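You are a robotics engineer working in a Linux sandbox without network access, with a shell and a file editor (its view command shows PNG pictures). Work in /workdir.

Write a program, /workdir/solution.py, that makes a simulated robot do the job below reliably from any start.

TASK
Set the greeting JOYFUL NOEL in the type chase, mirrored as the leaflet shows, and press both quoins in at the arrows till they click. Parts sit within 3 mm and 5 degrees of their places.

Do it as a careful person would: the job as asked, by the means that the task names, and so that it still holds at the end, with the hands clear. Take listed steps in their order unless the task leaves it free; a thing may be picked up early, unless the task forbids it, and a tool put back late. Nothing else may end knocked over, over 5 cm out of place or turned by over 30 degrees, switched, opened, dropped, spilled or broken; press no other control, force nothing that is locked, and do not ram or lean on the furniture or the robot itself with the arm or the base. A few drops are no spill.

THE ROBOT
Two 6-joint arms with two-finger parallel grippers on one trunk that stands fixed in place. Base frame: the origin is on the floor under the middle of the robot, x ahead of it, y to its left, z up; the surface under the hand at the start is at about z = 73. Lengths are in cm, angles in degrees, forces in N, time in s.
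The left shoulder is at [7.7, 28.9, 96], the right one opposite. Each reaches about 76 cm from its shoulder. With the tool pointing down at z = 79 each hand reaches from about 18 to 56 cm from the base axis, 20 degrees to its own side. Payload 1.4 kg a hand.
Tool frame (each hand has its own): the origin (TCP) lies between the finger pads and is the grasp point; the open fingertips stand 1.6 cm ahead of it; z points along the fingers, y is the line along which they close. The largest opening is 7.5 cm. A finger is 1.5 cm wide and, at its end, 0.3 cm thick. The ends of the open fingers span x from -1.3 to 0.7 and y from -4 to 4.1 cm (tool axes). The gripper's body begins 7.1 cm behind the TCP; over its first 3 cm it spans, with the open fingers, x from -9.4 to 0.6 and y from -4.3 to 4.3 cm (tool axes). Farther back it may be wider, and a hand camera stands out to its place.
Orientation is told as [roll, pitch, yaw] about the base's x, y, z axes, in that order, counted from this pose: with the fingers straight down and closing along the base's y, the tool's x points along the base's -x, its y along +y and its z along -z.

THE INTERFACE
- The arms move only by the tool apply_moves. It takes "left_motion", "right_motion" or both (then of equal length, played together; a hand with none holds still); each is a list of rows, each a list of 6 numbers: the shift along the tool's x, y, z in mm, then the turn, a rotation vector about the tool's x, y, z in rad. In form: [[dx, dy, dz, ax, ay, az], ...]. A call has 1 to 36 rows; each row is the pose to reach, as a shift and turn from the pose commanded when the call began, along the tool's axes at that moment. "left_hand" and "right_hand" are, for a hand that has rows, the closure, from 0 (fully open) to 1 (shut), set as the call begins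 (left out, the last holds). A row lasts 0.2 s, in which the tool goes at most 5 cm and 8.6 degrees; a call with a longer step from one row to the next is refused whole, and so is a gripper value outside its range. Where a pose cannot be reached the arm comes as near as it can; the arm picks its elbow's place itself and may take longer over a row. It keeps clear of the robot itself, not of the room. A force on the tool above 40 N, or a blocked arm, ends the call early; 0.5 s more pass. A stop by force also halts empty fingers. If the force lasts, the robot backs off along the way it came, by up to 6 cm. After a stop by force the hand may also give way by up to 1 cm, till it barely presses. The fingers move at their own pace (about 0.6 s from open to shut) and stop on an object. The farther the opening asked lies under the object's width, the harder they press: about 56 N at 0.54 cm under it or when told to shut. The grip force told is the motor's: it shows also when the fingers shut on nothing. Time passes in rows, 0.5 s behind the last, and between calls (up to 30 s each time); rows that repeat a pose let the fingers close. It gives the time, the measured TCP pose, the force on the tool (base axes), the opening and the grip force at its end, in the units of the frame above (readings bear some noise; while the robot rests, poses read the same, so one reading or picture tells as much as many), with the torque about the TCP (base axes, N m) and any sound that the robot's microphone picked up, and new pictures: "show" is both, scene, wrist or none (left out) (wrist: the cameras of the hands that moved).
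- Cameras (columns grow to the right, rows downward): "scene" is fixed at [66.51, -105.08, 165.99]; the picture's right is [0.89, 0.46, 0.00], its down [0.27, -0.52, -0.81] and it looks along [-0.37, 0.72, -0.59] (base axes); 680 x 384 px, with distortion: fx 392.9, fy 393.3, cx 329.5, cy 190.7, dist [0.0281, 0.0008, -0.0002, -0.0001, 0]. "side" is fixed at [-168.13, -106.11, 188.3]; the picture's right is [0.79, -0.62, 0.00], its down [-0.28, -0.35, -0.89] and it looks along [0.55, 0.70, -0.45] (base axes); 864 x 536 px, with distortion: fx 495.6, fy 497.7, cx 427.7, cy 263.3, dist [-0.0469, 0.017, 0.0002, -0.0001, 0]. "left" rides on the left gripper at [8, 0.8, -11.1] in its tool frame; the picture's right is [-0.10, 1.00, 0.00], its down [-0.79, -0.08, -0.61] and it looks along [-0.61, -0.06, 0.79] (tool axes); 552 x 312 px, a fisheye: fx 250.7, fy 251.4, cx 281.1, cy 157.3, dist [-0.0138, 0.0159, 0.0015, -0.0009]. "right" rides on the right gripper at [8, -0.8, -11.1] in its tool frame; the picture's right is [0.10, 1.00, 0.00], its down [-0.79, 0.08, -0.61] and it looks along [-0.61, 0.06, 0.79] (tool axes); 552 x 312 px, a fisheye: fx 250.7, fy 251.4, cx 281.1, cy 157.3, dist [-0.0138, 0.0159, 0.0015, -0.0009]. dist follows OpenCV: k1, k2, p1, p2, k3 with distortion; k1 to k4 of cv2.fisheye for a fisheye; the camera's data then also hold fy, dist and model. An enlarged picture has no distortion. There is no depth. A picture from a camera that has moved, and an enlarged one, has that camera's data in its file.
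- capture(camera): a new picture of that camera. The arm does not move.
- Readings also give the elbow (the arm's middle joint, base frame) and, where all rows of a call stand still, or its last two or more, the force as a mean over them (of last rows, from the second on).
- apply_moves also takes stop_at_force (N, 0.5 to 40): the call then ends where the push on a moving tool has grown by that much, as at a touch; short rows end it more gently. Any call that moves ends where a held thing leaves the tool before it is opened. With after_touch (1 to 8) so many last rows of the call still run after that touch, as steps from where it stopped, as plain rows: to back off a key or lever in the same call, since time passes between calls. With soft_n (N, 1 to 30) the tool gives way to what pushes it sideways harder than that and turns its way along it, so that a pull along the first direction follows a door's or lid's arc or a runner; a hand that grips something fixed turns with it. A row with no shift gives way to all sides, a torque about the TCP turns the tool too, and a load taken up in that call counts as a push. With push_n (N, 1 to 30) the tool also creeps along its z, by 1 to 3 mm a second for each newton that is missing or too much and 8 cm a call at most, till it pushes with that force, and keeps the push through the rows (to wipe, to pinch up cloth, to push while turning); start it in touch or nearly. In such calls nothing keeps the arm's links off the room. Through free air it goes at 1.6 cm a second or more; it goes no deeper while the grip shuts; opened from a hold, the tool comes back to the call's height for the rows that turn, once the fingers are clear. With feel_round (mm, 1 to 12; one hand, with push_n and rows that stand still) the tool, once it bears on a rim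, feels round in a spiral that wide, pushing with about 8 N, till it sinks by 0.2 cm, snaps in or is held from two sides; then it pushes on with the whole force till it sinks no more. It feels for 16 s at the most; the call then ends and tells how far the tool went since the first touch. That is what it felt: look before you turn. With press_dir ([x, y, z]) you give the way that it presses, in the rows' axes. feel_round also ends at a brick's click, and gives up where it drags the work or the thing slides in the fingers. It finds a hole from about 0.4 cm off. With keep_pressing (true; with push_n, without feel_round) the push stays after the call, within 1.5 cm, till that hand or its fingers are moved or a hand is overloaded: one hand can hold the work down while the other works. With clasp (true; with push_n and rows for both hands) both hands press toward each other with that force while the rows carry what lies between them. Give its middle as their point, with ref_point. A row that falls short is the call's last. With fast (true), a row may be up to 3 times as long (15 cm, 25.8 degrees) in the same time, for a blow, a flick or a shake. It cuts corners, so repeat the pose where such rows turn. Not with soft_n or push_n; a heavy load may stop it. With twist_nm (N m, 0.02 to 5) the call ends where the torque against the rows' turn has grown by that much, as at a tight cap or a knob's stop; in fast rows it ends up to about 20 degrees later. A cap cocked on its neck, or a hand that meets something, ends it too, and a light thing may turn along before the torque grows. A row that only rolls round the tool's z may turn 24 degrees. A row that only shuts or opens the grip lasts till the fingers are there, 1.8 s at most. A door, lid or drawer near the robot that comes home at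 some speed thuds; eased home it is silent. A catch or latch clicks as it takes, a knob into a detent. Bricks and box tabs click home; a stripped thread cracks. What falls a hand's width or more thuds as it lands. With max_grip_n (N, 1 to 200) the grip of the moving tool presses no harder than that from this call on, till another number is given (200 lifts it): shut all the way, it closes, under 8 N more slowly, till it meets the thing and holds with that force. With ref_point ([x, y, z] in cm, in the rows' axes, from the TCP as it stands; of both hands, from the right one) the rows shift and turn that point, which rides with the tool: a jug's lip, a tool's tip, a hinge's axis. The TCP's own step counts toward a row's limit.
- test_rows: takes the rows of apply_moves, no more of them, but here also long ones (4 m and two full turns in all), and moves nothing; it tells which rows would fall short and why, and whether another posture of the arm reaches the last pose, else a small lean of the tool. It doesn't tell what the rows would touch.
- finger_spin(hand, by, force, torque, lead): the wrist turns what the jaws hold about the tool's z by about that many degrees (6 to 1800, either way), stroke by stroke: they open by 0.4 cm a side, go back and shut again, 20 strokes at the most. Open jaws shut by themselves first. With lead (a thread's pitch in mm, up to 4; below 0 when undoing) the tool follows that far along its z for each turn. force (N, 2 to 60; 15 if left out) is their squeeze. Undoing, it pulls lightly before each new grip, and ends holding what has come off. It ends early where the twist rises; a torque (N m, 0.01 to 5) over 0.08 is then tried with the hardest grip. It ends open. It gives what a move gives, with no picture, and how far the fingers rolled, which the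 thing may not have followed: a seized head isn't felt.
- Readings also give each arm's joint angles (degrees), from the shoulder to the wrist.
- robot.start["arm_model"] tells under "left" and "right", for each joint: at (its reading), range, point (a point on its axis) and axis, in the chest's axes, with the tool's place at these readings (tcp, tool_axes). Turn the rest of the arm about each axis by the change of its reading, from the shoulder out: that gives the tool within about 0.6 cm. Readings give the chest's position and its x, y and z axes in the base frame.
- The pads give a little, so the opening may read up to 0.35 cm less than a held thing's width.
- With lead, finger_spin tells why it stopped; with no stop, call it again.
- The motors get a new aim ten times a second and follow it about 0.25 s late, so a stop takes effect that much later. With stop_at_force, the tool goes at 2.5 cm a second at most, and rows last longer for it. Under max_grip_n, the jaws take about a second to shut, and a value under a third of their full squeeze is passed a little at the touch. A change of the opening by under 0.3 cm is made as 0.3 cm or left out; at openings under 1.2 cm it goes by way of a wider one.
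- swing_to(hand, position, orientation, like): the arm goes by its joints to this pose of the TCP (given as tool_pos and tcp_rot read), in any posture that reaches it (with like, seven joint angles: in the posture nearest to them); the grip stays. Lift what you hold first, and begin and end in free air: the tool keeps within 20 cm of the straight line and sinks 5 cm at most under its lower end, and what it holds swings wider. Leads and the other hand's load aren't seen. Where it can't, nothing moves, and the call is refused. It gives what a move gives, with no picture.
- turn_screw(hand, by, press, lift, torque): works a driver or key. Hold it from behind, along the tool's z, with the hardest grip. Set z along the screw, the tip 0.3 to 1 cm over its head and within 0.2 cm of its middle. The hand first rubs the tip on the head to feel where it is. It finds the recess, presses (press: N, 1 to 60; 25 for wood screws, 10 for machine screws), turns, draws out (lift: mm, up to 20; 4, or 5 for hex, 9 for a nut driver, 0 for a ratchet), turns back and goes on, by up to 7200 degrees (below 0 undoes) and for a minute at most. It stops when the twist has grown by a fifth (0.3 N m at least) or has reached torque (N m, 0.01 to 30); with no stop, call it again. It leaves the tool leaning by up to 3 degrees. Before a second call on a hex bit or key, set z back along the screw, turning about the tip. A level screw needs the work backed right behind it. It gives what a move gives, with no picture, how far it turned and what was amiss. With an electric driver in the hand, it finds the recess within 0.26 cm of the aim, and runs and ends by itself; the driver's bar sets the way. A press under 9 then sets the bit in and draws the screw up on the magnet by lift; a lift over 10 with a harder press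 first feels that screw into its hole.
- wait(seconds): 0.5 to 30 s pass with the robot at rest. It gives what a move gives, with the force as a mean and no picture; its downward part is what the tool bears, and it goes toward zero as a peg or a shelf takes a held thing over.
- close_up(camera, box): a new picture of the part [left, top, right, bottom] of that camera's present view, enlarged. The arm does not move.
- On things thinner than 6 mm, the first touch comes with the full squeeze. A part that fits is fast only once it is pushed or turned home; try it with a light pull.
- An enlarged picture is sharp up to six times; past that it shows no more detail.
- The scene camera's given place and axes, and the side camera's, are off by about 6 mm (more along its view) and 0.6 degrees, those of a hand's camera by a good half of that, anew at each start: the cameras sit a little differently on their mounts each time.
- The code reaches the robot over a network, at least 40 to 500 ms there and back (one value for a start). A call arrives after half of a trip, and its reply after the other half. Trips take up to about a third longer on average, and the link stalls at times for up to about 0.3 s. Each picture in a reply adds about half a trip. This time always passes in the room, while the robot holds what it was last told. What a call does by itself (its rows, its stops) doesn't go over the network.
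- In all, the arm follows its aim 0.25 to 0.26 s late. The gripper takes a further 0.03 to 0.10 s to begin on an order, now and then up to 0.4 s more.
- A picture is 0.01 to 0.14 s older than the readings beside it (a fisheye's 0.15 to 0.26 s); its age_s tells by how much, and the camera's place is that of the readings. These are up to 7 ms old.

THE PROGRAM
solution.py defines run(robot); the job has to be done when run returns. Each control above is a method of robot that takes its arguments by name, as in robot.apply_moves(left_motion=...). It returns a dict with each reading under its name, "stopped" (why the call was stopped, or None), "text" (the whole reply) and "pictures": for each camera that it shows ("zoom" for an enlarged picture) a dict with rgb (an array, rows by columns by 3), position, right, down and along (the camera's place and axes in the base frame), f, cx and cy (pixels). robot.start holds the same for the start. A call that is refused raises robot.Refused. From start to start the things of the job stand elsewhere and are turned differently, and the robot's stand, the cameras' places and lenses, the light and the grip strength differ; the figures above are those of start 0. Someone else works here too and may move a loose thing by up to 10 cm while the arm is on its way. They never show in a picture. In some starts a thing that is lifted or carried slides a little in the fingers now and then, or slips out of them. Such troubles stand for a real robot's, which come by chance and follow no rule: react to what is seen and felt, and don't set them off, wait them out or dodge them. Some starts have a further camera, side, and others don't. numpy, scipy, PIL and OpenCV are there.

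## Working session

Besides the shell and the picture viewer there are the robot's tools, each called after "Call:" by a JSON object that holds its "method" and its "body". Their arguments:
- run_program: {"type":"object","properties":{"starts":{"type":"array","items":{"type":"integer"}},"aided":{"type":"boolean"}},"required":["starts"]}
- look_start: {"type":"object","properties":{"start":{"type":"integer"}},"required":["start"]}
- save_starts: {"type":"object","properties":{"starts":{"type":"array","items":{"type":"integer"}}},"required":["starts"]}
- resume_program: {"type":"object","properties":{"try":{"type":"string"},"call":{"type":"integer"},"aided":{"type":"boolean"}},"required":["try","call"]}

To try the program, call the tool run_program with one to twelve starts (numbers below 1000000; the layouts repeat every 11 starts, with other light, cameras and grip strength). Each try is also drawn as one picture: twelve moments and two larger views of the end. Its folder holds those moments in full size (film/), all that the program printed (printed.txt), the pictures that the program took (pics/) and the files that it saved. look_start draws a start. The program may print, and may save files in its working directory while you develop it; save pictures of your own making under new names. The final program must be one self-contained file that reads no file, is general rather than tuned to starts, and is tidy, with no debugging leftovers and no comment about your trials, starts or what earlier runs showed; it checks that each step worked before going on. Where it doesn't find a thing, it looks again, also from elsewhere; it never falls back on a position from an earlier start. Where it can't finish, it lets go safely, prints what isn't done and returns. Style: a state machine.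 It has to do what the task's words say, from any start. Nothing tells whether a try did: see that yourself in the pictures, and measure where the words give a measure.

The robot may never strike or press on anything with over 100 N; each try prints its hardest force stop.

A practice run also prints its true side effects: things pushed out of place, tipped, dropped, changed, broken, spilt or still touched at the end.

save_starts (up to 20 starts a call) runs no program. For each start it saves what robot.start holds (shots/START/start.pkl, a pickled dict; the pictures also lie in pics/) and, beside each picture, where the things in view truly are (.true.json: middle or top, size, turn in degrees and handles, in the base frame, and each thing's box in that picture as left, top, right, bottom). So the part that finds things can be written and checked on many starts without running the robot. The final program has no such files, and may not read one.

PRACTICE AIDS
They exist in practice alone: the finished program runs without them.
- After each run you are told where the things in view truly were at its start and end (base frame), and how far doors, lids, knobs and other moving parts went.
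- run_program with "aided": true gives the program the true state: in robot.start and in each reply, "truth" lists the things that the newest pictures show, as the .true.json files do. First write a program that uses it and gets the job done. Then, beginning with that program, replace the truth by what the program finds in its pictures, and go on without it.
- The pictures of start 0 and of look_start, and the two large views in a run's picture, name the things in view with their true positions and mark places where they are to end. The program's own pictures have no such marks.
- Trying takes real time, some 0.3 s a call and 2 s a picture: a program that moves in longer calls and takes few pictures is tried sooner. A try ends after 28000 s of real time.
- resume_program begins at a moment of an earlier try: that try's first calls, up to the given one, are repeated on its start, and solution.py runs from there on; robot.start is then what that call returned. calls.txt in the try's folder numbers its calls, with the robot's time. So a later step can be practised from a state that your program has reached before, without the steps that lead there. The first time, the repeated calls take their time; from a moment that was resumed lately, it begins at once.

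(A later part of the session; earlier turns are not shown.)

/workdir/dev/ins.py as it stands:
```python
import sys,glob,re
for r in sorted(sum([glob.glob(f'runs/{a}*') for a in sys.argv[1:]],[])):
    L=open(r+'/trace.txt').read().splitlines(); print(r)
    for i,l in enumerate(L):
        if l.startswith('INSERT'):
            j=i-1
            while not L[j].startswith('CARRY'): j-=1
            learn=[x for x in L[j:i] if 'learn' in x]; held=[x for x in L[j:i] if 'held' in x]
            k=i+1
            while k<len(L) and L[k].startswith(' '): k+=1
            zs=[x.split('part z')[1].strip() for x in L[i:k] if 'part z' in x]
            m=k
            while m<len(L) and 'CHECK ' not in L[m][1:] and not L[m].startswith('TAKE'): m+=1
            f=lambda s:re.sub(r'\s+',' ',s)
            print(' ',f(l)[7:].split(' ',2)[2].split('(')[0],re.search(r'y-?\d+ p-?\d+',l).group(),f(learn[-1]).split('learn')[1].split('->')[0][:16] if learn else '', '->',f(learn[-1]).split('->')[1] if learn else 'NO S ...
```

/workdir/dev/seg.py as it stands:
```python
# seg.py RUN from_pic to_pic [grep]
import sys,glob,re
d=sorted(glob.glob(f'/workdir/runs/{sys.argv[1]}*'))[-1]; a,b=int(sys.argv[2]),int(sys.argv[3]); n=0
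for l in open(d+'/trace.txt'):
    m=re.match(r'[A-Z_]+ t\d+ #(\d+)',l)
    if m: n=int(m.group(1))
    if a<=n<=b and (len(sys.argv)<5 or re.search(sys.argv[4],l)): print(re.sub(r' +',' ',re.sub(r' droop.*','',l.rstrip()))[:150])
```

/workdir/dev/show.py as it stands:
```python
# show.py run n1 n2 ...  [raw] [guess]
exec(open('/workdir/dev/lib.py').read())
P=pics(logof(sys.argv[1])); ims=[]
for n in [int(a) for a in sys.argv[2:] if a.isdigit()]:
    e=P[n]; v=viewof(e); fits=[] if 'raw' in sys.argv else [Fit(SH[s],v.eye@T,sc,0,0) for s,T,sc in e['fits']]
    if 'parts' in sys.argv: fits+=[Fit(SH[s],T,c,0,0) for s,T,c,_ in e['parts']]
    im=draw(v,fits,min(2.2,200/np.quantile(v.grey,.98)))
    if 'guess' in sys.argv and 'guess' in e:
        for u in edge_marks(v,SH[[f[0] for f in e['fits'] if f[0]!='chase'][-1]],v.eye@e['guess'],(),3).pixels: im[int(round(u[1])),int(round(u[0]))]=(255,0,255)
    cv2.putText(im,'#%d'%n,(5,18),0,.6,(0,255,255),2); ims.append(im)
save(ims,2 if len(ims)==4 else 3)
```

Call:
{"method": "run_program", "body": {"starts": [16,17,18,19,20,21,22,23]}}

```text
start 16: the program ran to its end; ended at 1219 s after 569 calls; force stops 0; side effects: none; picture: runs/026_start16/film.png
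truly, at the start (base frame, cm): letter j type block middle [40.6, 14.1, 75.1], turned -154.0 degrees; letter o type block middle [40.8, -29.2, 75.1], turned -5.0 degrees; letter y type block middle [41.9, -1.0, 75.1], turned -34.0 degrees; letter f type block middle [39.9, -13.0, 75.1], turned 58.0 degrees; letter u type block middle [67.2, -29.4, 75.1], turned -4.0 degrees; letter l type block middle [41.6, -21.5, 75.1], turned 82.0 degrees; star type block middle [55.6, -36.2, 75.1], turned -77.0 degrees; letter n type block middle [40.4, 22.1, 75.1], turned -177.0 degrees; letter o type block middle [40.2, -36.7, 75.1], turned -96.0 degrees; letter e type block middle [42.8, 5.8, 75.1], turned 13.0 degrees; letter l type block middle [67.5, -36.5, 75.1], turned 148.0 degrees; star type block middle [52.2, 23.1, 75.1], turned -86.0 degrees; ornament rule middle [62.6, 13.5, 75.1], turned 62.0 degrees; brass quoin middle [65.0, -21.7, 74.7], turned 165.0 degrees; brass quoin middle [60.6, -39.8, 74.4], turned -90.0 degrees; type chase middle [54.7, -7.0, 74.7], turned -90.0 degrees
truly, at the end (base frame, cm): letter j type block middle [58.4, -12.5, 75.6], turned -90.0 degrees; letter o type block middle [51.1, -7.3, 75.6], turned -90.0 degrees; letter y type block middle [58.4, -7.3, 75.6], turned -90.0 degrees; letter f type block middle [58.3, -4.8, 75.6], turned -90.0 degrees; letter u type block middle [58.4, -2.2, 75.6], turned -90.0 degrees; letter l type block middle [51.1, -2.2, 75.6], turned -90.0 degrees; star type block middle [51.1, -12.6, 75.6], turned -90.0 degrees; letter n type block middle [51.1, -9.9, 75.6], turned -90.0 degrees; letter o type block middle [58.4, -9.9, 75.6], turned -90.0 degrees; letter e type block middle [51.1, -4.8,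 75.6], turned -90.0 degrees; letter l type block middle [58.4, 0.4, 75.6], turned -90.0 degrees; star type block middle [51.1, 0.4, 75.6], turned -90.0 degrees; ornament rule middle [54.8, -6.9, 75.6], turned 90.0 degrees; brass quoin middle [51.1, -14.8, 75.7], turned -90.0 degrees; brass quoin middle [58.4, -14.8, 75.7], turned -90.0 degrees
The forme is set and locked.

start 17: the program ran to its end; ended at 1363 s after 699 calls; force stops 0; side effects: none; picture: runs/026_start17/film.png
truly, at the start (base frame, cm): letter j type block middle [65.8, 32.1, 75.1], turned 34.0 degrees; letter o type block middle [42.0, -7.3, 75.1], turned -60.0 degrees; letter y type block middle [65.9, 0.4, 75.1], turned 53.0 degrees; letter f type block middle [36.9, 2.4, 74.3], turned -11.0 degrees; letter u type block middle [43.0, 9.3, 75.1], turned -83.0 degrees; letter l type block middle [55.2, 26.3, 75.1], turned -117.0 degrees; star type block middle [46.2, -26.9, 75.1], turned -114.0 degrees; letter n type block middle [65.3, 6.2, 75.1], turned -92.0 degrees; letter o type block middle [56.6, -30.2, 74.7], turned 152.0 degrees; letter e type block middle [36.4, 29.7, 74.3], turned -18.0 degrees; letter l type block middle [38.6, -12.6, 74.7], turned 93.0 degrees; star type block middle [64.8, 23.6, 75.1], turned 80.0 degrees; ornament rule middle [50.4, 34.9, 75.1], turned 6.0 degrees; brass quoin middle [66.9, -18.5, 74.7], turned 139.0 degrees; brass quoin middle [64.2, -25.5, 74.7], turned -145.0 degrees; type chase middle [54.7, 3.0, 74.7], turned -90.0 degrees
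truly, at the end (base frame, cm): letter j type block middle [58.4, -2.5, 75.6], turned -90.0 degrees; letter o type block middle [51.0, 2.6, 75.6], turned -90.0 degrees; letter y type block middle [58.4, 2.6, 75.6], turned -90.0 degrees; letter f type block middle [58.4, 5.2, 75.6], turned -90.0 degrees; letter u type block middle [58.4, 7.8, 75.6], turned -90.0 degrees; letter l type block middle [58.4, 10.4, 75.6], turned -90.0 degrees; star type block middle [51.1, 10.4, 75.6], turned -90.0 degrees; letter n type block middle [51.0, 0.0, 75.6], turned -90.0 degrees; letter o type block middle [58.4, 0.0, 75.6], turned 90.0 degrees; letter e type block middle [51.0, 5.2, 75.6], turned -90.0 degrees; letter l type block middle [51.0, 7.8, 75.6], turned -90.0 degrees; star type block middle [51.0, -2.6, 75.6], turned -90.0 degrees; ornament rule middle [54.7, 3.0, 75.6], turned -90.0 degrees; brass quoin middle [51.1, -4.9, 75.7], turned -89.0 degrees; brass quoin middle [58.4, -4.8, 75.7], turned -89.0 degrees
The forme is set and locked.

start 18: the program ran to its end; ended at 1049 s after 581 calls; force stops 0; side effects: none; picture: runs/026_start18/film.png
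truly, at the start (base frame, cm): letter j type block middle [44.9, 41.6, 74.7], turned 38.0 degrees; letter o type block middle [41.5, -25.2, 74.7], turned -130.0 degrees; letter y type block middle [36.8, 20.3, 74.3], turned 153.0 degrees; letter f type block middle [39.8, 6.2, 75.1], turned 71.0 degrees; letter u type block middle [58.3, -25.9, 74.5], turned 75.0 degrees; letter l type block middle [56.2, 27.2, 75.1], turned -35.0 degrees; star type block middle [65.4, -25.1, 74.8], turned -30.0 degrees; letter n type block middle [54.0, 21.4, 75.1], turned 104.0 degrees; letter o type block middle [65.6, 4.7, 75.1], turned 61.0 degrees; letter e type block middle [46.2, 28.4, 75.1], turned 154.0 degrees; letter l type block middle [42.9, -17.0, 75.1], turned -162.0 degrees; star type block middle [53.3, 39.0, 75.1], turned 83.0 degrees; ornament rule middle [65.0, 38.1, 75.1], turned 125.0 degrees; brass quoin middle [61.8, -8.6, 74.7], turned 125.0 degrees; brass quoin middle [68.6, -19.0, 74.7], turned -17.0 degrees; type chase middle [54.7, 8.0, 74.7], turned -90.0 degrees
truly, at the end (base frame, cm): letter j type block middle [58.4, 2.5, 75.6], turned -90.0 degrees; letter o type block middle [58.4, 5.1, 75.6], turned -90.0 degrees; letter y type block middle [58.4, 7.6, 75.6], turned -90.0 degrees; letter f type block middle [58.4, 10.2, 75.6], turned -90.0 degrees; letter u type block middle [58.3, 12.8, 75.6], turned -90.0 degrees; letter l type block middle [58.4, 15.4, 75.6], turned -90.0 degrees; star type block middle [51.1, 2.5, 75.6], turned -90.0 degrees; letter n type block middle [51.1, 5.1, 75.6], turned 90.0 degrees; letter o type block middle [51.1, 7.7, 75.6], turned 90.0 degrees; letter e type block middle [51.1, 10.3, 75.6], turned -90.0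 degrees; letter l type block middle [51.1, 12.8, 75.6], turned -90.0 degrees; star type block middle [51.1, 15.4, 75.6], turned -90.0 degrees; ornament rule middle [54.7, 8.0, 75.6], turned 90.0 degrees; brass quoin middle [58.4, 0.2, 75.7], turned -90.0 degrees; brass quoin middle [51.1, 0.2, 75.7], turned 91.0 degrees
The forme is set and locked.

start 19: the program ran to its end; ended at 1077 s after 579 calls; force stops 0; side effects: none; picture: runs/026_start19/film.png
truly, at the start (base frame, cm): letter j type block middle [43.2, 29.1, 75.1], turned 150.0 degrees; letter o type block middle [39.0, -22.3, 74.9], turned -81.0 degrees; letter y type block middle [40.7, 34.6, 75.1], turned -95.0 degrees; letter f type block middle [67.9, -21.3, 75.1], turned -22.0 degrees; letter u type block middle [39.1, -14.8, 74.9], turned 70.0 degrees; letter l type block middle [49.0, 33.8, 75.1], turned 102.0 degrees; star type block middle [51.3, -25.0, 74.8], turned 28.0 degrees; letter n type block middle [45.1, 39.8, 75.1], turned -93.0 degrees; letter o type block middle [41.6, -1.2, 75.1], turned -104.0 degrees; letter e type block middle [38.6, 5.0, 74.7], turned 84.0 degrees; letter l type block middle [60.1, -24.7, 74.9], turned 130.0 degrees; star type block middle [66.0, 27.8, 75.1], turned 92.0 degrees; ornament rule middle [64.2, 36.1, 75.1], turned -18.0 degrees; brass quoin middle [66.2, -4.0, 74.7], turned 48.0 degrees; brass quoin middle [62.2, -13.8, 74.7], turned -64.0 degrees; type chase middle [54.7, 8.0, 74.7], turned -90.0 degrees
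truly, at the end (base frame, cm): letter j type block middle [58.4, 2.4, 75.6], turned -90.0 degrees; letter o type block middle [51.1, 7.6, 75.6], turned -90.0 degrees; letter y type block middle [58.3, 7.6, 75.6], turned -90.0 degrees; letter f type block middle [58.4, 10.2, 75.6], turned -90.0 degrees; letter u type block middle [58.4, 12.8, 75.6], turned -90.0 degrees; letter l type block middle [58.4, 15.4, 75.6], turned -90.0 degrees; star type block middle [51.1, 15.4, 75.6], turned -90.0 degrees; letter n type block middle [51.1, 5.0, 75.6], turned -90.0 degrees; letter o type block middle [58.3, 5.0, 75.6], turned -90.0 degrees; letter e type block middle [51.1, 10.2, 75.6], turned -90.0 degrees; letter l type block middle [51.1, 12.8, 75.6], turned -90.0 degrees; star type block middle [51.1, 2.4, 75.6], turned -90.0 degrees; ornament rule middle [54.7, 8.0, 75.6], turned 90.0 degrees; brass quoin middle [58.4, 0.2, 75.7], turned -90.0 degrees; brass quoin middle [51.1, 0.2, 75.7], turned -89.0 degrees
The forme is set and locked.

start 20: the program ran to its end; ended at 1161 s after 617 calls; force stops 0; side effects: none; picture: runs/026_start20/film.png
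truly, at the start (base frame, cm): letter j type block middle [45.1, 20.0, 75.1], turned 8.0 degrees; letter o type block middle [68.1, -28.0, 75.1], turned 15.0 degrees; letter y type block middle [55.4, 26.5, 75.1], turned -164.0 degrees; letter f type block middle [54.3, -26.5, 75.1], turned 151.0 degrees; letter u type block middle [66.3, 2.5, 75.1], turned -115.0 degrees; letter l type block middle [40.4, 29.4, 75.1], turned 10.0 degrees; star type block middle [42.6, -36.9, 74.3], turned -151.0 degrees; letter n type block middle [53.6, 15.4, 75.1], turned 30.0 degrees; letter o type block middle [39.0, -25.4, 74.9], turned -71.0 degrees; letter e type block middle [40.3, 7.5, 75.1], turned -166.0 degrees; letter l type block middle [44.0, 1.6, 75.1], turned 67.0 degrees; star type block middle [39.1, 20.5, 74.9], turned -149.0 degrees; ornament rule middle [62.4, 18.2, 75.1], turned 68.0 degrees; brass quoin middle [65.1, -11.2, 74.7], turned -25.0 degrees; brass quoin middle [67.8, -19.0, 74.7], turned 176.0 degrees; type chase middle [54.7, -2.0, 74.7], turned -90.0 degrees
truly, at the end (base frame, cm): letter j type block middle [58.3, -7.5, 75.6], turned -90.0 degrees; letter o type block middle [51.1, -2.4, 75.6], turned 90.0 degrees; letter y type block middle [58.4, -2.4, 75.6], turned -90.0 degrees; letter f type block middle [58.3, 0.2, 75.6], turned -90.0 degrees; letter u type block middle [58.3, 2.8, 75.6], turned -90.0 degrees; letter l type block middle [58.4, 5.4, 75.6], turned -90.0 degrees; star type block middle [51.1, -7.5, 75.6], turned -90.0 degrees; letter n type block middle [51.1, -5.0, 75.6], turned 90.0 degrees; letter o type block middle [58.3, -5.0, 75.6], turned -90.0 degrees; letter e type block middle [51.0, 0.2, 75.6], turned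 -90.0 degrees; letter l type block middle [51.0, 2.8, 75.6], turned -90.0 degrees; star type block middle [51.1, 5.4, 75.6], turned -90.0 degrees; ornament rule middle [54.8, -2.1, 75.6], turned -90.0 degrees; brass quoin middle [58.3, -9.8, 75.7], turned 90.0 degrees; brass quoin middle [51.0, -9.8, 75.7], turned -91.0 degrees
The forme is set and locked.

start 21: the program ran to its end; ended at 1721 s after 1041 calls; force stops 0; side effects: none; picture: runs/026_start21/film.png
truly, at the start (base frame, cm): letter j type block middle [49.1, 14.5, 75.1], turned -120.0 degrees; letter o type block middle [48.0, -28.0, 75.1], turned -147.0 degrees; letter y type block middle [39.9, -5.6, 75.1], turned -13.0 degrees; letter f type block middle [60.9, -37.4, 75.1], turned -60.0 degrees; letter u type block middle [38.5, -24.8, 74.7], turned 105.0 degrees; letter l type block middle [42.6, 1.6, 75.1], turned -135.0 degrees; star type block middle [53.7, -25.3, 75.1], turned -123.0 degrees; letter n type block middle [45.9, 26.0, 74.8], turned 37.0 degrees; letter o type block middle [45.4, -34.1, 75.1], turned -4.0 degrees; letter e type block middle [52.0, 20.9, 75.1], turned 69.0 degrees; letter l type block middle [49.8, -39.7, 74.8], turned 174.0 degrees; star type block middle [55.3, 6.7, 75.1], turned 91.0 degrees; ornament rule middle [60.7, 15.5, 75.1], turned -90.0 degrees; brass quoin middle [62.0, -20.3, 74.7], turned -92.0 degrees; brass quoin middle [60.6, -29.5, 74.7], turned -170.0 degrees
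truly, at the end (base frame, cm): letter j type block middle [58.5, -12.7, 75.6], turned -90.0 degrees; letter o type block middle [48.0, -28.1, 75.1], turned -147.0 degrees; letter y type block middle [58.5, -7.5, 75.6], turned -90.0 degrees; letter f type block middle [58.4, -4.9, 75.6], turned -90.0 degrees; letter u type block middle [58.5, -2.3, 75.6], turned -90.0 degrees; letter l type block middle [42.6, 1.5, 75.1], turned -135.0 degrees; star type block middle [53.7, -25.4, 75.1], turned -123.0 degrees; letter n type block middle [45.9, 26.5, 74.7], turned 36.0 degrees; letter o type block middle [58.5, -10.1, 75.6], turned -90.0 degrees; letter e type block middle [52.0, 20.8, 75.1], turned 69.0 degrees; letter l type block middle [58.5, 0.3, 75.6], turned -90.0 degrees; star type block middle [55.3, 6.6, 75.1], turned 91.0 degrees; ornament rule middle [60.7, 15.4, 75.1], turned -90.0 degrees; brass quoin middle [33.3, -35.1, 74.2], turned 59.0 degrees; brass quoin middle [58.5, -15.0, 75.6], turned -90.0 degrees
Not set: quoin, rule, star, L, E, O, N, star, quoin

start 22: the program ran to its end; ended at 1215 s after 574 calls; force stops 0; side effects: none; picture: runs/026_start22/film.png
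truly, at the start (base frame, cm): letter j type block middle [55.9, 11.5, 75.1], turned 15.0 degrees; letter o type block middle [66.3, -7.5, 75.1], turned -19.0 degrees; letter y type block middle [44.9, 13.9, 75.1], turned -12.0 degrees; letter f type block middle [39.0, -23.2, 74.9], turned -116.0 degrees; letter u type block middle [52.2, -22.5, 75.1], turned -54.0 degrees; letter l type block middle [65.5, 16.6, 75.1], turned 4.0 degrees; star type block middle [64.1, -22.3, 75.1], turned -122.0 degrees; letter n type block middle [38.8, 8.2, 74.8], turned 98.0 degrees; letter o type block middle [65.5, 1.5, 75.1], turned 7.0 degrees; letter e type block middle [43.9, 0.2, 75.1], turned 120.0 degrees; letter l type block middle [44.6, -30.1, 75.1], turned 0.0 degrees; star type block middle [42.3, -5.4, 75.1], turned -138.0 degrees; ornament rule middle [56.7, 24.5, 75.1], turned -22.0 degrees; brass quoin middle [58.2, -27.8, 74.7], turned 53.0 degrees; brass quoin middle [65.3, -34.0, 74.7], turned -22.0 degrees
truly, at the end (base frame, cm): letter j type block middle [58.4, -12.5, 75.6], turned -90.0 degrees; letter o type block middle [58.4, -9.9, 75.6], turned -90.0 degrees; letter y type block middle [58.4, -7.3, 75.6], turned -90.0 degrees; letter f type block middle [58.4, -4.7, 75.6], turned -90.0 degrees; letter u type block middle [58.4, -2.2, 75.6], turned -90.0 degrees; letter l type block middle [51.1, -2.2, 75.6], turned -90.0 degrees; star type block middle [51.1, -12.5, 75.6], turned -90.0 degrees; letter n type block middle [51.1, -9.9, 75.6], turned 90.0 degrees; letter o type block middle [51.0, -7.3, 75.6], turned -90.0 degrees; letter e type block middle [51.1, -4.7, 75.6], turned -90.0 degrees; letter l type block middle [58.4, 0.4,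 75.6], turned -90.0 degrees; star type block middle [51.1, 0.4, 75.6], turned -90.0 degrees; ornament rule middle [54.7, -6.9, 75.6], turned -90.0 degrees; brass quoin middle [58.4, -14.8, 75.7], turned -90.0 degrees; brass quoin middle [51.1, -14.8, 75.6], turned -89.0 degrees
The forme is set and locked.

start 23: the program ran to its end; ended at 1078 s after 538 calls; force stops 0; side effects: none; picture: runs/026_start23/film.png
truly, at the start (base frame, cm): letter j type block middle [39.0, 3.8, 74.9], turned -52.0 degrees; letter o type block middle [45.1, -10.5, 75.1], turned -178.0 degrees; letter y type block middle [46.9, 21.1, 75.1], turned -87.0 degrees; letter f type block middle [54.6, -22.7, 75.1], turned -29.0 degrees; letter u type block middle [46.1, -21.9, 75.1], turned 65.0 degrees; letter l type block middle [42.0, 12.5, 75.1], turned -62.0 degrees; star type block middle [38.4, -28.4, 74.6], turned 0.0 degrees; letter n type block middle [42.1, -2.4, 75.1], turned -118.0 degrees; letter o type block middle [62.1, -35.7, 74.7], turned 28.0 degrees; letter e type block middle [43.6, 31.2, 74.7], turned 163.0 degrees; letter l type block middle [63.2, -22.0, 75.1], turned -108.0 degrees; star type block middle [69.8, 24.2, 75.1], turned -110.0 degrees; ornament rule middle [57.8, 27.2, 75.1], turned -64.0 degrees; brass quoin middle [66.6, -9.9, 74.7], turned -162.0 degrees; brass quoin middle [66.4, -27.9, 74.7], turned 109.0 degrees
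truly, at the end (base frame, cm): letter j type block middle [58.4, -7.5, 75.6], turned -90.0 degrees; letter o type block middle [51.1, -2.4, 75.6], turned -90.0 degrees; letter y type block middle [58.4, -2.4, 75.6], turned -90.0 degrees; letter f type block middle [58.4, 0.2, 75.6], turned -90.0 degrees; letter u type block middle [58.4, 2.8, 75.6], turned -90.0 degrees; letter l type block middle [58.4, 5.4, 75.6], turned -90.0 degrees; star type block middle [51.1, -7.5, 75.6], turned -90.0 degrees; letter n type block middle [51.1, -4.9, 75.6], turned -90.0 degrees; letter o type block middle [58.4, -5.0, 75.6], turned 90.0 degrees; letter e type block middle [51.1, 0.2, 75.6], turned -90.0 degrees; letter l type block middle [51.1, 2.8, 75.6], turned -90.0 degrees; star type block middle [51.1, 5.4, 75.6], turned -90.0 degrees; ornament rule middle [54.7, -2.0, 75.6], turned -90.0 degrees; brass quoin middle [58.4, -9.8, 75.7], turned -90.0 degrees; brass quoin middle [51.1, -9.8, 75.7], turned -91.0 degrees
The forme is set and locked.
```

```bash
cd /workdir; cat dev/sum.py; python dev/sum.py 026 | cut -c1-260 | head -120
```

```text
# sum.py RUN : one-line-per-event digest of anything unusual
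import sys,glob,re
for d in sorted(glob.glob(f'/workdir/runs/{sys.argv[1]}*')):
    L=open(d+'/trace.txt').read().splitlines(); out=[]; hops=0; n=0; cur=''; chk=[]
    for i,l in enumerate(L):
        w=l.split()
        if not w: continue
        if w[0]=='TAKE': n+=1; cur=w[3].split('(')[0]
        if w[0]=='INSERT':
            k=0
            for m in L[i+1:]:
                if not m.startswith(' '): break
                k+=m.strip().startswith('settle')
            if k>1: out.append(f'{cur}:{k}hops{w[2]}')
        if w[0] in('LOST','RECOVER','REJECT','FINISH') or w[0]=='PRESS' and cur!='quoin' or w[0]=='SEARCH' and '[]' not in l: out.append(w[0]+w[2]+(''.join(w[3:]) if w[0]=='SEARCH' else ':'+cur))
        if w[0]=='INTERRUPTED' or w[0]=='interrupted:': out.append(' '.join(w[:6]))
        if w[0]=='SOUND' and 'snap' not in l: out.append(l.strip())
        if w[0]=='held':
            v=[float(x) for x in re.findall(r'-?\d+\.\d*',l[l.index('['):])]; s=float(w[3][1:])
            if max(abs(v[0]),abs(v[2]))>4 or abs(v[4])>4 or s<3: out.append(f'held{w[1]}:{w[2]} s{s:.0f}({v[0]:.0f},{v[2]:.0f},{v[4]:.0f})')
        if w[0]=='CHECK' and l.startswith(' '):
            v=[float(x) for x in re.findall(r'-?\d+\.\d*',l[l.index('['):])]
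            if w[1]!='quoin': chk.append(v)
            else: out.append('q(%.0f,%.0f)'%(v[2],v[5]))
        if 'Error' in l: out.append(l)
    print(d.split('/')[-1],n,'picks;',L[-1][4:30],'| chk |y|%.1f z%.1f..%.1f lean%.1f |'%(max(abs(v[1]) for v in chk),min(v[2] for v in chk),max(v[2] for v in chk),max(v[5] for v in chk)) if chk else '',' '.join(out))
026_start16 24 picks; real 1227 s, 107 pictures, | chk |y|0.9 z-0.1..1.1 lean1.5 | held#29:L s7(2,-1,-4) LOST#33:U q(1,0) q(1,0) FINISH#107:quoin
026_start17 26 picks; real 1294 s, 124 pictures, | chk |y|1.1 z-0.1..0.7 lean1.8 | SEARCH#27['F','E'] q(1,1) held#82:L s6(-5,-2,-9) held#95:E s7(1,-1,7) quoin:7hops#121 quoin:2hops#123 q(1,2) FINISH#124:quoin
026_start18 21 picks; real 1087 s, 106 pictures, | chk |y|1.4 z-0.1..1.3 lean1.9 | LOST#61:quoin q(1,1) q(1,1) FINISH#106:quoin
026_start19 20 picks; real 1090 s, 102 pictures, | chk |y|1.6 z-0.1..1.3 lean2.6 | F:6hops#40 q(1,1) L:2hops#78 held#100:quoin s-6(-0,1,-3) q(0,1) FINISH#102:quoin
026_start20 24 picks; real 1129 s, 110 pictures, | chk |y|2.4 z-0.2..2.3 lean1.7 | held#33:U s4(2,7,21) quoin:2hops#67 q(1,1) q(1,1) FINISH#110:quoin
026_start21 18 picks; real 2274 s, 119 pictures, | chk |y|0.9 z-0.3..0.8 lean1.1 | q(-0,33) REJECT#63:quoin LOST#64:quoin SEARCH#64['quoin'] quoin:7hops#71 quoin:7hops#73 quoin:7hops#77 held#78:quoin s4(-3,5,1) quoin:7hops#81 quoin:7hops#85 quoin:7hops#87 held
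026_start22 18 picks; real 1210 s, 101 pictures, | chk |y|1.2 z-0.5..1.5 lean5.0 | held#56:quoin s6(-3,5,-0) held#58:quoin s9(4,-4,5) q(1,1) PRESS#64:rule star:3hops#68 O:7hops#83 q(1,0) FINISH#101:quoin
026_start23 19 picks; real 1061 s, 98 pictures,  | chk |y|0.8 z-0.3..1.3 lean2.1 | q(0,0) held#96:quoin s11(-2,2,4) quoin:2hops#97 q(1,0) FINISH#98:quoin
```

```bash
cd /workdir; awk '/quoin/ && /^(TAKE|INSPECT)/ && !f {f=1} f' runs/026_start21/trace.txt | grep -v "settle\|slide\|way " | cut -c1-150 | head -120
```

```text
INSPECT t495 #55 quoin(5.98,-22.15,0.65|11 t89) 0.91
TAKE t504 #56 quoin(5.90,-22.58,0.77|10 t91) right 4.1 (6.2,-22.5,0.9 y10 p19 r-0) open 6.0
   track #57 quoin s0.95 v1.00 [-0.28  0.14  0.31 -0.03  0.49  0.26]
   grip 0.00 -> 3.70 55.6
CARRY t519 #57 
   held #58 quoin s9.7 [ 0.81  0.19  0.1   0.17 -0.18  0.02]
PUT_DOWN t525 #58 quoin(-21.50,-12.00,-0.10|120 t90) (-21.6,-11.8,-0.2 y120 p20 r0) cost 2.4
   grip 5.30 -> 5.30 0.0
TAKE t534 #58 quoin(-21.57,-12.08,-0.10|120 t90) right 2.1 (-21.5,-12.2,0.0 y120 p-35 r-0) open 6.0
   track #59 quoin s0.81 v1.00 [-1.49  0.21  1.83 -0.04  1.36  0.16]
   grip 0.00 -> 3.71 56.0
CARRY t548 #59 
   held #60 quoin s8.8 [-0.32  0.28  0.14  0.19  0.29 -0.05]
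   learn #61 r s0.72 v0.67 [ 0.11  0.56 -0.17  0.04  0.12  0.05] -> [ 0.07  0.48 -0.08  0.03  0.08  0.05]
INSERT t556 #61 quoin(3.66,-7.81,2.55|90 t0) (3.7,-7.9,2.3 y90 p55 r0) cost 0.6
   grip 4.30 -> 4.30 0.1
CHECK t566 #61 
   learn #62 r s0.83 v0.40 [-1.21  0.99  0.79 -0.04  0.2   0.06] -> [-1.18  0.86  0.93 -0.03  0.22  0.06]
   track #62 quoin s0.20 v0.84 [-2.17 -3.99 -1.79  4.5  -2.58  1.02]
   learn #63 r s0.74 v0.58 [-0.45 -1.38  1.74 -0.17  0.43 -0.33] -> [-0.6  -1.1   1.64 -0.19  0.43 -0.3 ]
   track #63 quoin s0.62 v0.90 [ 1.31 -1.6  -2.12 33.42 -1.1   0.1 ]
   CHECK quoin [ 0.   -2.06 -0.41 33.42 -1.1 ] lean 33.4
REJECT t576 #63 
INSPECT t576 #63 quoin(3.66,-8.02,1.76|-90 t33) 0.91
LOST t580 #64 quoin(3.66,-8.02,1.76|-90 t33) 0.13
SEARCH t580 #64 ['quoin']
INSPECT t584 #65 quoin(7.36,-13.18,0.73|91 t90) 0.72
TAKE t596 #66 quoin(7.34,-13.47,0.78|90 t90) right 4.3 (7.7,-13.5,0.6 y0 p25 r-0) open 4.7
   track #67 quoin s0.77 v1.00 [-0.21  0.42 -0.66 -0.24 -0.08  0.04]
   grip 0.00 -> 2.40 55.6
CARRY t615 #67 
   held #68 quoin s6.2 [ 1.02  0.18 -0.79 -0.06 -0.12 -0.31]
PUT_DOWN t620 #68 quoin(-21.50,20.00,-0.10|165 t90) (-21.4,20.4,-0.3 y75 p25 r0) cost 2.1
   grip 4.00 -> 3.98 0.0
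TAKE t631 #68 quoin(-21.47,20.23,-0.10|165 t90) right 3.0 (-21.3,20.2,0.0 y165 p-30 r-0) open 6.0
   track #69 quoin s0.81 v1.00 [-0.19  1.17  3.56 -0.62  1.65 -0.3 ]
   grip 0.00 -> 3.71 55.7
CARRY t652 #69 
   held #70 quoin s8.6 [ 1.08  0.23  0.44  0.09 -0.95 -0.03]
   learn #71 r s0.73 v0.62 [-0.25  0.33 -0.34 -0.04  0.17 -0.09] -> [-0.21  0.32 -0.2  -0.02  0.12 -0.09]
INSERT t661 #71 quoin(3.66,-7.81,3.00|90 t0) (3.7,-8.0,2.9 y90 p59 r0) cost 1.0
CARRY t718 #71 
   held #72 quoin s8.8 [-0.14  0.05  0.04  0.   -0.62 -0.12]
   learn #73 r s0.75 v0.61 [ 0.74 -0.72  0.02 -0.06  0.1  -0.19] -> [ 0.66 -0.69  0.03 -0.05  0.09 -0.17]
INSERT t723 #73 quoin(3.66,-7.81,2.80|90 t0) (3.7,-8.0,2.7 y90 p58 r0) cost 0.8
CARRY t783 #73 
   held #74 quoin s9.0 [-0.    0.01 -0.02 -0.06  0.19  0.06]
PUT_DOWN t787 #74 quoin(-21.50,-20.00,0.38|75 t5) (-21.5,-20.2,0.3 y75 p54 r0) cost 1.5
   grip 5.30 -> 5.30 0.0
TAKE t799 #74 quoin(-21.35,-20.01,0.35|74 t0) right 1.1 (-21.6,-20.9,0.2 y74 p-30 r-0) open 6.0
   track #75 quoin s0.64 v1.00 [-1.69  0.92  1.81 -0.28  1.17  0.6 ]
   grip 0.00 -> 3.71 55.9
CARRY t820 #75 
   held #76 quoin s8.1 [-1.07  0.12 -0.93 -0.23  0.86  0.26]
   learn #77 r s0.77 v0.35 [ 0.19  0.18  0.06 -0.29 -0.14  0.12] -> [ 0.06  0.1   0.04 -0.26 -0.17  0.1 ]
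INSERT t830 #77 quoin(3.66,-7.81,2.30|-90 t0) (3.6,-6.7,1.9 y-90 p-29 r-0) cost 0.1
CARRY t892 #77 
   held #78 quoin s4.5 [-3.23  0.    5.09  0.06  0.89 -0.11]
   learn #79 r s0.74 v0.35 [ 0.55 -0.79  0.15 -0.21 -0.11 -0.01] -> [ 0.36 -0.51  0.05 -0.24 -0.14 -0.  ]
   held #80 quoin s6.3 [-0.12 -0.11 -0.22 -0.08 -1.23  0.01]
   learn #81 r s0.78 v0.34 [-0.01  1.05  0.64 -0.02 -0.07  0.12] -> [ 0.02  0.78  0.61  0.03 -0.07  0.11]
INSERT t902 #81 quoin(3.66,-7.81,2.30|-90 t0) (3.7,-6.7,2.5 y-90 p-29 r-0) cost 0.0
CARRY t960 #81 
   held #82 quoin s5.7 [-0.41  0.11  0.48 -0.01  0.14 -0.01]
PUT_DOWN t968 #82 quoin(-26.00,-4.00,0.35|90 t0) (-26.0,-5.2,0.6 y90 p-29 r-0) cost 1.1
   grip 5.30 -> 5.31 0.1
TAKE t978 #82 quoin(-25.86,-4.10,0.35|90 t0) right 1.1 (-25.9,-5.0,0.2 y90 p-30 r-0) open 6.0
   track #83 quoin s0.53 v1.00 [ 0.47 -0.31  0.24  1.61 -3.22  0.74]
   grip 0.00 -> 3.71 55.9
CARRY t996 #83 
   held #84 quoin s5.9 [-2.71 -0.11  2.47 -0.35  0.13  0.37]
   learn #85 r s0.77 v0.34 [ 0.04  0.06 -0.07 -0.15 -0.05  0.08] -> [ 0.02  0.05 -0.07 -0.14 -0.05  0.07]
INSERT t1007 #85 quoin(3.66,-7.81,2.30|-90 t0) (3.7,-6.7,2.4 y-90 p-30 r-0) cost 0.1
CARRY t1065 #85 
   held #86 quoin s7.0 [ 0.16 -0.11 -0.23 -0.   -0.13 -0.05]
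   learn #87 r s0.78 v0.34 [-0.34  1.06  0.33 -0.2  -0.12  0.23] -> [-0.27  0.88  0.31 -0.16 -0.11  0.2 ]
INSERT t1070 #87 quoin(3.66,-7.81,2.30|-90 t0) (3.7,-6.7,2.4 y-90 p-30 r-0) cost 0.0
CARRY t1129 #87 
   held #88 quoin s7.7 [-0.54 -0.    0.68  0.01  0.28 -0.06]
PUT_DOWN t1133 #88 quoin(-21.50,-28.00,0.35|-105 t0) (-21.2,-27.0,0.5 y-105 p-30 r-0) cost 1.1
   grip 5.30 -> 5.31 0.1
TAKE t1146 #88 quoin(-21.54,-28.07,0.35|-105 t0) right 1.1 (-21.3,-27.2,0.2 y-105 p-30 r0) open 6.0
   track #89 quoin s0.67 v1.00 [ 1.5  -0.54 -0.96 -4.39 -7.32 -0.27]
   grip 0.00 -> 3.73 56.2
CARRY t1165 #89 
   held #90 quoin s6.7 [ 2.58  0.   -5.39  0.87  2.74 -1.09]
   learn #91 r s0.78 v0.37 [-0.4   0.3   0.15 -0.05  0.01  0.11] -> [-0.33  0.23  0.14 -0.04  0.02  0.1 ]
   held #92 quoin s10.4 [-0.28  0.23  0.43  0.28  0.09 -0.13]
   learn #93 r s0.79 v0.31 [-0.39  1.09  0.63  0.12  0.16  0.18] -> [-0.34  0.97  0.63  0.12  0.17  0.17]
INSERT t1178 #93 quoin(3.66,-7.81,2.80|-90 t0) (3.7,-7.0,2.1 y-92 p-27 r0) cost 0.3
CARRY t1237 #93 
   held #94 quoin s5.3 [-3.41 -0.    5.09 -0.24 -0.09  0.26]
   learn #95 r s0.62 v0.30 [ 0.83  6.62  0.27  0.01  0.34 -0.1 ] -> [ 0.83  6.59  0.27  0.01  0.34 -0.1 ]
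   held #96 quoin s8.7 [ 3.41  0.03 -5.15  0.12  0.02  0.02]
   learn #97 r s0.72 v0.36 [ 0.55 -1.48  0.49 -0.07 -0.06 -0.03] -> [ 0.51 -1.38  0.47 -0.07 -0.06 -0.03]
   held #98 quoin s10.9 [-0.08  0.04  0.11  0.06  0.05  0.04]
   learn #99 r s0.72 v0.32 [ 0.6  -1.13  0.17  0.15  0.18 -0.05] -> [ 0.53 -1.01  0.16  0.15  0.17 -0.05]
INSERT t1253 #99 quoin(3.66,-7.81,2.80|-90 t0) (3.7,-7.0,2.1 y-91 p-27 r1) cost 0.3
CARRY t1311 #99 
   held #100 quoin s11.5 [-0.15  0.11  0.14 -0.16 -0.28  0.19]
PUT_DOWN t1316 #100 quoin(-26.00,-12.00,0.35|-45 t0) (-26.6,-11.4,-0.3 y-46 p-27 r0) cost 1.3
   grip 5.30 -> 5.31 0.0
TAKE t1328 #100 quoin(-25.81,-12.01,0.35|-45 t0) right 1.1 (-26.4,-11.4,0.2 y-45 p-30 r0) open 6.0
   track #101 quoin s0.76 v1.00 [ 1.59 -0.21 -1.17  3.55 -8.05 -0.04]
   grip 0.00 -> 3.73 55.8
CARRY t1346 #101 
   held #102 quoin s6.5 [ 4.8  -0.08 -5.4   0.09  3.78 -0.26]
   learn #103 r s0.80 v0.35 [-0.28  0.84  0.18  0.04 -0.02  0.16] -> [-0.24  0.72  0.18  0.05 -0.01  0.14]
   held #104 quoin s9.5 [-0.24 -0.04  0.32 -0.05  0.26 -0.04]
   learn #105 r s0.77 v0.30 [-0.18  1.18  0.32 -0.02  0.01  0.23] -> [-0.15  1.05  0.33 -0.    0.01  0.22]
INSERT t1358 #105 quoin(3.66,-7.81,2.80|-90 t0) (3.7,-6.9,2.0 y-90 p-26 r-0) cost 0.4
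CARRY t1418 #105 
   held #106 quoin s9.4 [ 0.02  0.12 -0.07 -0.04 -0.27  0.11]
   learn #107 r s0.64 v0.29 [ 0.94  0.01  0.39 -0.04  0.35 -0.09] -> [ 0.86  0.03  0.38 -0.03  0.33 -0.08]
INSERT t1423 #107 quoin(3.66,-7.81,2.80|-90 t0) (3.7,-6.9,2.0 y-90 p-26 r-0) cost 0.4
CARRY t1480 #107 
   held #108 quoin s10.9 [-0.04  0.05  0.09 -0.11 -0.12 -0.04]
PUT_DOWN t1485 #108 quoin(-26.00,-28.00,0.35|-90 t0) (-26.0,-27.1,-0.5 y-90 p-26 r-0) cost 1.4
   grip 5.30 -> 5.31 0.0
TAKE t1496 #108 quoin(-25.92,-28.25,0.35|-90 t0) right 1.1 (-25.9,-27.3,0.2 y-90 p-30 r-0) open 6.0
```

```bash
cd /workdir; python dev/show.py 026_start21 60 62 63 64 65 79 guess; python dev/seg.py 026_start21 61 61 | cut -c1-140
```

```text
INSERT t556 #61 quoin(3.66,-7.81,2.55|90 t0) (3.7,-7.9,2.3 y90 p55 r0) cost 0.6
 way 2 (3.7,-7.9,3.1 y90 p55 r0)
 settle 2 [ 0.29 -1. -0.63 -0.33 0.06 -0.06]
 slide [-1.75 0.57 1.29 0.39 0.26 -0.15] part z 2.34
 grip 4.30 -> 4.30 0.1
CHECK t566 #61
 learn #62 r s0.83 v0.40 [-1.21 0.99 0.79 -0.04 0.2 0.06] -> [-1.18 0.86 0.93 -0.03 0.22 0.06]
 track #62 quoin s0.20 v0.84 [-2.17 -3.99 -1.79 4.5 -2.58 1.02]
 learn #63 r s0.74 v0.58 [-0.45 -1.38 1.74 -0.17 0.43 -0.33] -> [-0.6 -1.1 1.64 -0.19 0.43 -0.3 ]
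 track #63 quoin s0.62 v0.90 [ 1.31 -1.6 -2.12 33.42 -1.1 0.1 ]
 CHECK quoin [ 0. -2.06 -0.41 33.42 -1.1 ] lean 33.4
```

View /workdir/dev/m.png

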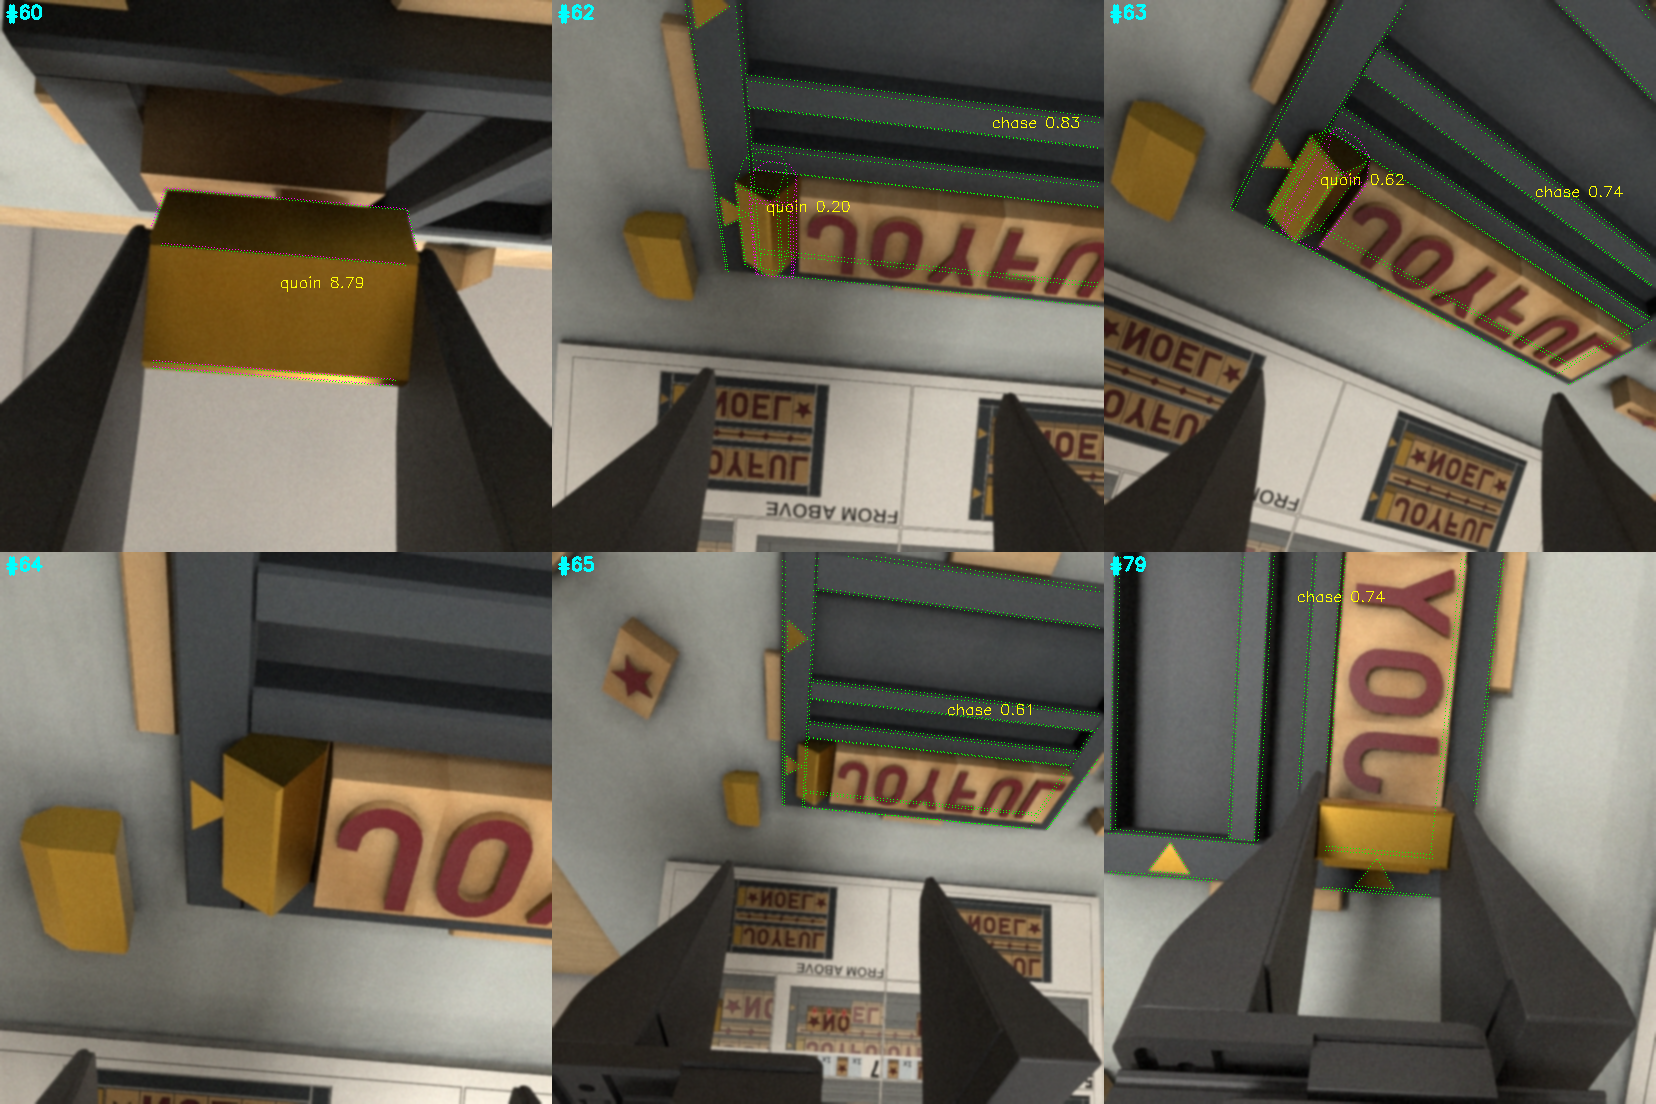

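```bash
cd /workdir; python dev/ins.py 026 | awk '/^runs/ || NF>17 || /quoin|rule/' | sed 's/ -> .*\] z/ z/' | cut -c1-150 | grep -v "^  quoin y-90 p-2[0-9] .* z .* .* .* .* .* .* .*" ; python dev/seg.py 026_start19 39 41 | cut -c1-120 | head -30;  python dev/seg.py 026_start22 82 83 | cut -c1-120 | head -30
```

```text
runs/026_start16
  Y y-0 p20  #48 r s0.94 v0. z 1.47
  J y90 p38  #56 r s0.78 v0. z 2.10
  quoin y-90 p-41  #69 r s0.78 v0. z 2.09
  rule y90 p45  #73 r s0.78 v0. z 1.56
  quoin y-90 p-41  #106 r s0.61 v0 z 2.19
runs/026_start17
  quoin y90 p55  #69 r s0.58 v0. z 2.57
  rule y-90 p30  #74 l s0.85 v0. z 2.15
  quoin y90 p55  #121 r s0.58 v0 z 2.64 2.60 2.61 2.63 2.62 2.66 3.20
  quoin y90 p52  #123 r s0.63 v0 z 2.70 2.52
runs/026_start18
  quoin y90 p60  #67 r s0.65 v0. z 2.26
  rule y90 p-35  #72 l s0.64 v0. z 1.70
  quoin y-90 p21  -> NO SIGHT z 2.26
runs/026_start19
  quoin y-90 p-40  #60 r s0.76 v0. z 2.36
  rule y90 p-21  #67 l s0.63 v0. z 2.05
  quoin y90 p55  #101 r s0.86 v0 z 2.92
runs/026_start20
  quoin y0 p30  #67 r s0.79 v0. z 3.26 2.54
  rule y-90 p39  #73 l s0.66 v0. z 2.06
  quoin y90 p53  #109 r s0.83 v0 z 2.29
runs/026_start21
  quoin y90 p55  #61 r s0.72 v0. z 2.34
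  quoin y90 p59  #71 r s0.73 v0. z 4.16 3.55 3.52 3.56 3.54 3.56 3.50
  quoin y90 p58  #73 r s0.75 v0. z 4.20 4.24 3.52 3.53 3.53 3.53 3.50
  quoin y-90 p-30  #85 r s0.77 v0. z 3.66 3.03 3.00 3.05 3.16 2.98 2.98
  quoin y-90 p-30  #87 r s0.78 v0. z 3.67 3.69 2.98 3.06 3.01 3.00 3.00
  quoin y-92 p-27  #93 r s0.79 v0. z 4.20 3.59 3.57 3.59 3.57 3.60 3.57
  quoin y-91 p-27  #99 r s0.72 v0. z 3.60 3.59 3.59 3.63 3.59 3.60 3.61
  quoin y-91 p-25  #114 r s0.74 v0 z 3.08 3.05 3.05 3.08 3.08 3.03 3.06
  quoin y-91 p-25  #118 r s0.74 v0 z 3.58 3.62 3.55 3.59 3.58 3.55 3.56
runs/026_start22
  L y-0 p35  #29 r s0.59 v0. z 1.57
  quoin y-90 p-35  #59 r s0.73 v0. z 1.75
  rule y-90 p57  #63 l s0.74 v0. z 2.18
  star y0 p20  #68 l s0.82 v0. z 2.54 2.48 1.43
  quoin y-91 p-41  #100 r s0.68 v0 z 2.46
runs/026_start23
  quoin y90 p55  #60 r s0.82 v0. z 2.47
  rule y-90 p40  #64 l s0.80 v0. z 1.97
  quoin y-90 p-36  #97 r s0.64 v0. z 2.80 1.93
INSERT t311 #40 F(3.66,1.32,1.55|-90 t0) (3.3,1.3,1.5 y-0 p52 r-0) cost 0.5
 way 2 (3.3,1.3,3.0 y-0 p52 r-0)
 settle 1 [-0.32 -0.99 -2.43 0.04 0.39 0.02]
 slide [ 3.33 2.41 10.4 0.68 -0.88 -0.22] part z 2.26
 way 2 (3.1,1.3,3.0 y-0 p52 r-0)
 settle 4 [ 1.05 1.92 2.47 0.21 -0.14 0.01]
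 slide [ 2.97 3.28 10.47 0.68 -0.88 -0.12] part z 2.27
 way 2 (3.5,1.3,3.0 y-0 p52 r-0)
 settle 1 [-1.24 -0.02 -0.91 -0.22 -0.12 0.05]
 slide [ 3.63 3.59 11.12 0.72 -1.14 -0.01] part z 2.34
 way 2 (3.3,1.6,3.0 y1 p52 r-0)
 settle 1 [ 0.2 -0.07 0.87 -0.05 -0.2 -0.19]
 slide [ 2.63 2.81 10.14 0.49 -1.01 -0.14] part z 2.24
 way 2 (3.3,1.1,3.0 y-1 p52 r-0)
 settle 2 [1.11 0.53 0.29 0.12 0.01 0.03]
 slide [ 2.22 3.45 10.53 0.73 -0.9 0.03] part z 2.28
 way 2 (2.9,1.3,3.0 y-0 p52 r-0)
 settle 1 [ 1.13 -0.17 1.55 0.11 -0.21 -0.35]
 slide [-0.2 0.08 2.68 0.28 -0.15 -0.13] part z 1.47
 grip 3.10 -> 3.11 0.0
NUDGE t348 #40
CHECK t355 #40
 learn #41 r s0.90 v0.55 [ 1.09 0.37 -0.89 0.01 -0.2 -0.16] -> [ 0.68 0.25 -0.44 -0.07 -0.19 -0.15]
 track #41 F s0.69 v0.68 [ 0.04 0.45 -0.1 0.07 0.11 -0.07]
 CHECK F [ 0. 0.45 -0.08 0.07 0.11] lean 0.1
INSPECT t357 #41 Y(-13.95,26.63,1.01|-94 t4) 0.58
INSERT t924 #83 O(-3.66,-1.28,1.80|90 t0) (-3.6,-0.9,1.7 y-91 p42 r1) cost 0.4
 way 2 (-3.6,-0.9,3.0 y-91 p42 r1)
 settle 3 [ 0.43 1.03 -0.78 0.2 0.06 0.16]
 slide [-0.56 -2.19 7.12 -0.38 -0.13 -0.01] part z 2.17
 way 2 (-3.8,-0.9,3.0 y-91 p42 r1)
 settle 1 [ 0.31 -0.26 0.93 -0.11 -0.17 0.09]
 slide [ 1.79 -0.61 6.99 -0.41 -0.51 0.06] part z 2.16
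 way 2 (-3.4,-0.9,3.0 y-91 p42 r1)
 settle 1 [-0.59 -1.01 1.45 -0.45 -0.22 0.1 ]
 slide [-1.24 -1.48 8.42 -0.27 0.43 0.07] part z 2.30
 way 2 (-3.6,-0.7,3.0 y-90 p42 r1)
 settle 2 [ 0.14 -0.25 -0.1 0.1 0.05 -0.05]
 slide [ 0.49 -0.14 7.56 -0.29 -0.15 0.09] part z 2.21
 way 2 (-3.6,-1.2,3.0 y-92 p42 r1)
 settle 2 [-1.62 0.78 -0.93 0.27 0.42 0.13]
 slide [-1.04 0.1 6.73 -0.04 0.13 0.04] part z 2.12
 way 2 (-4.1,-0.9,3.0 y-91 p42 r1)
 settle 1 [-0.24 0.02 0.72 -0.13 -0.1 0.03]
 slide [ 3.28 -1.37 7.83 -0.67 -0.82 0.12] part z 2.25
 way 2 (-3.2,-0.9,3.0 y-91 p42 r1)
 settle 2 [ 0.47 0.38 0.52 -0.15 -0.03 0.06]
 slide [ 1.89 -2.6 11.06 -0.47 -0.62 -0.22] part z 2.57
CARRY t970 #83
 held #84 O s9.6 [ 0. 0.04 -0. -0.37 -0.21 0.38]
```

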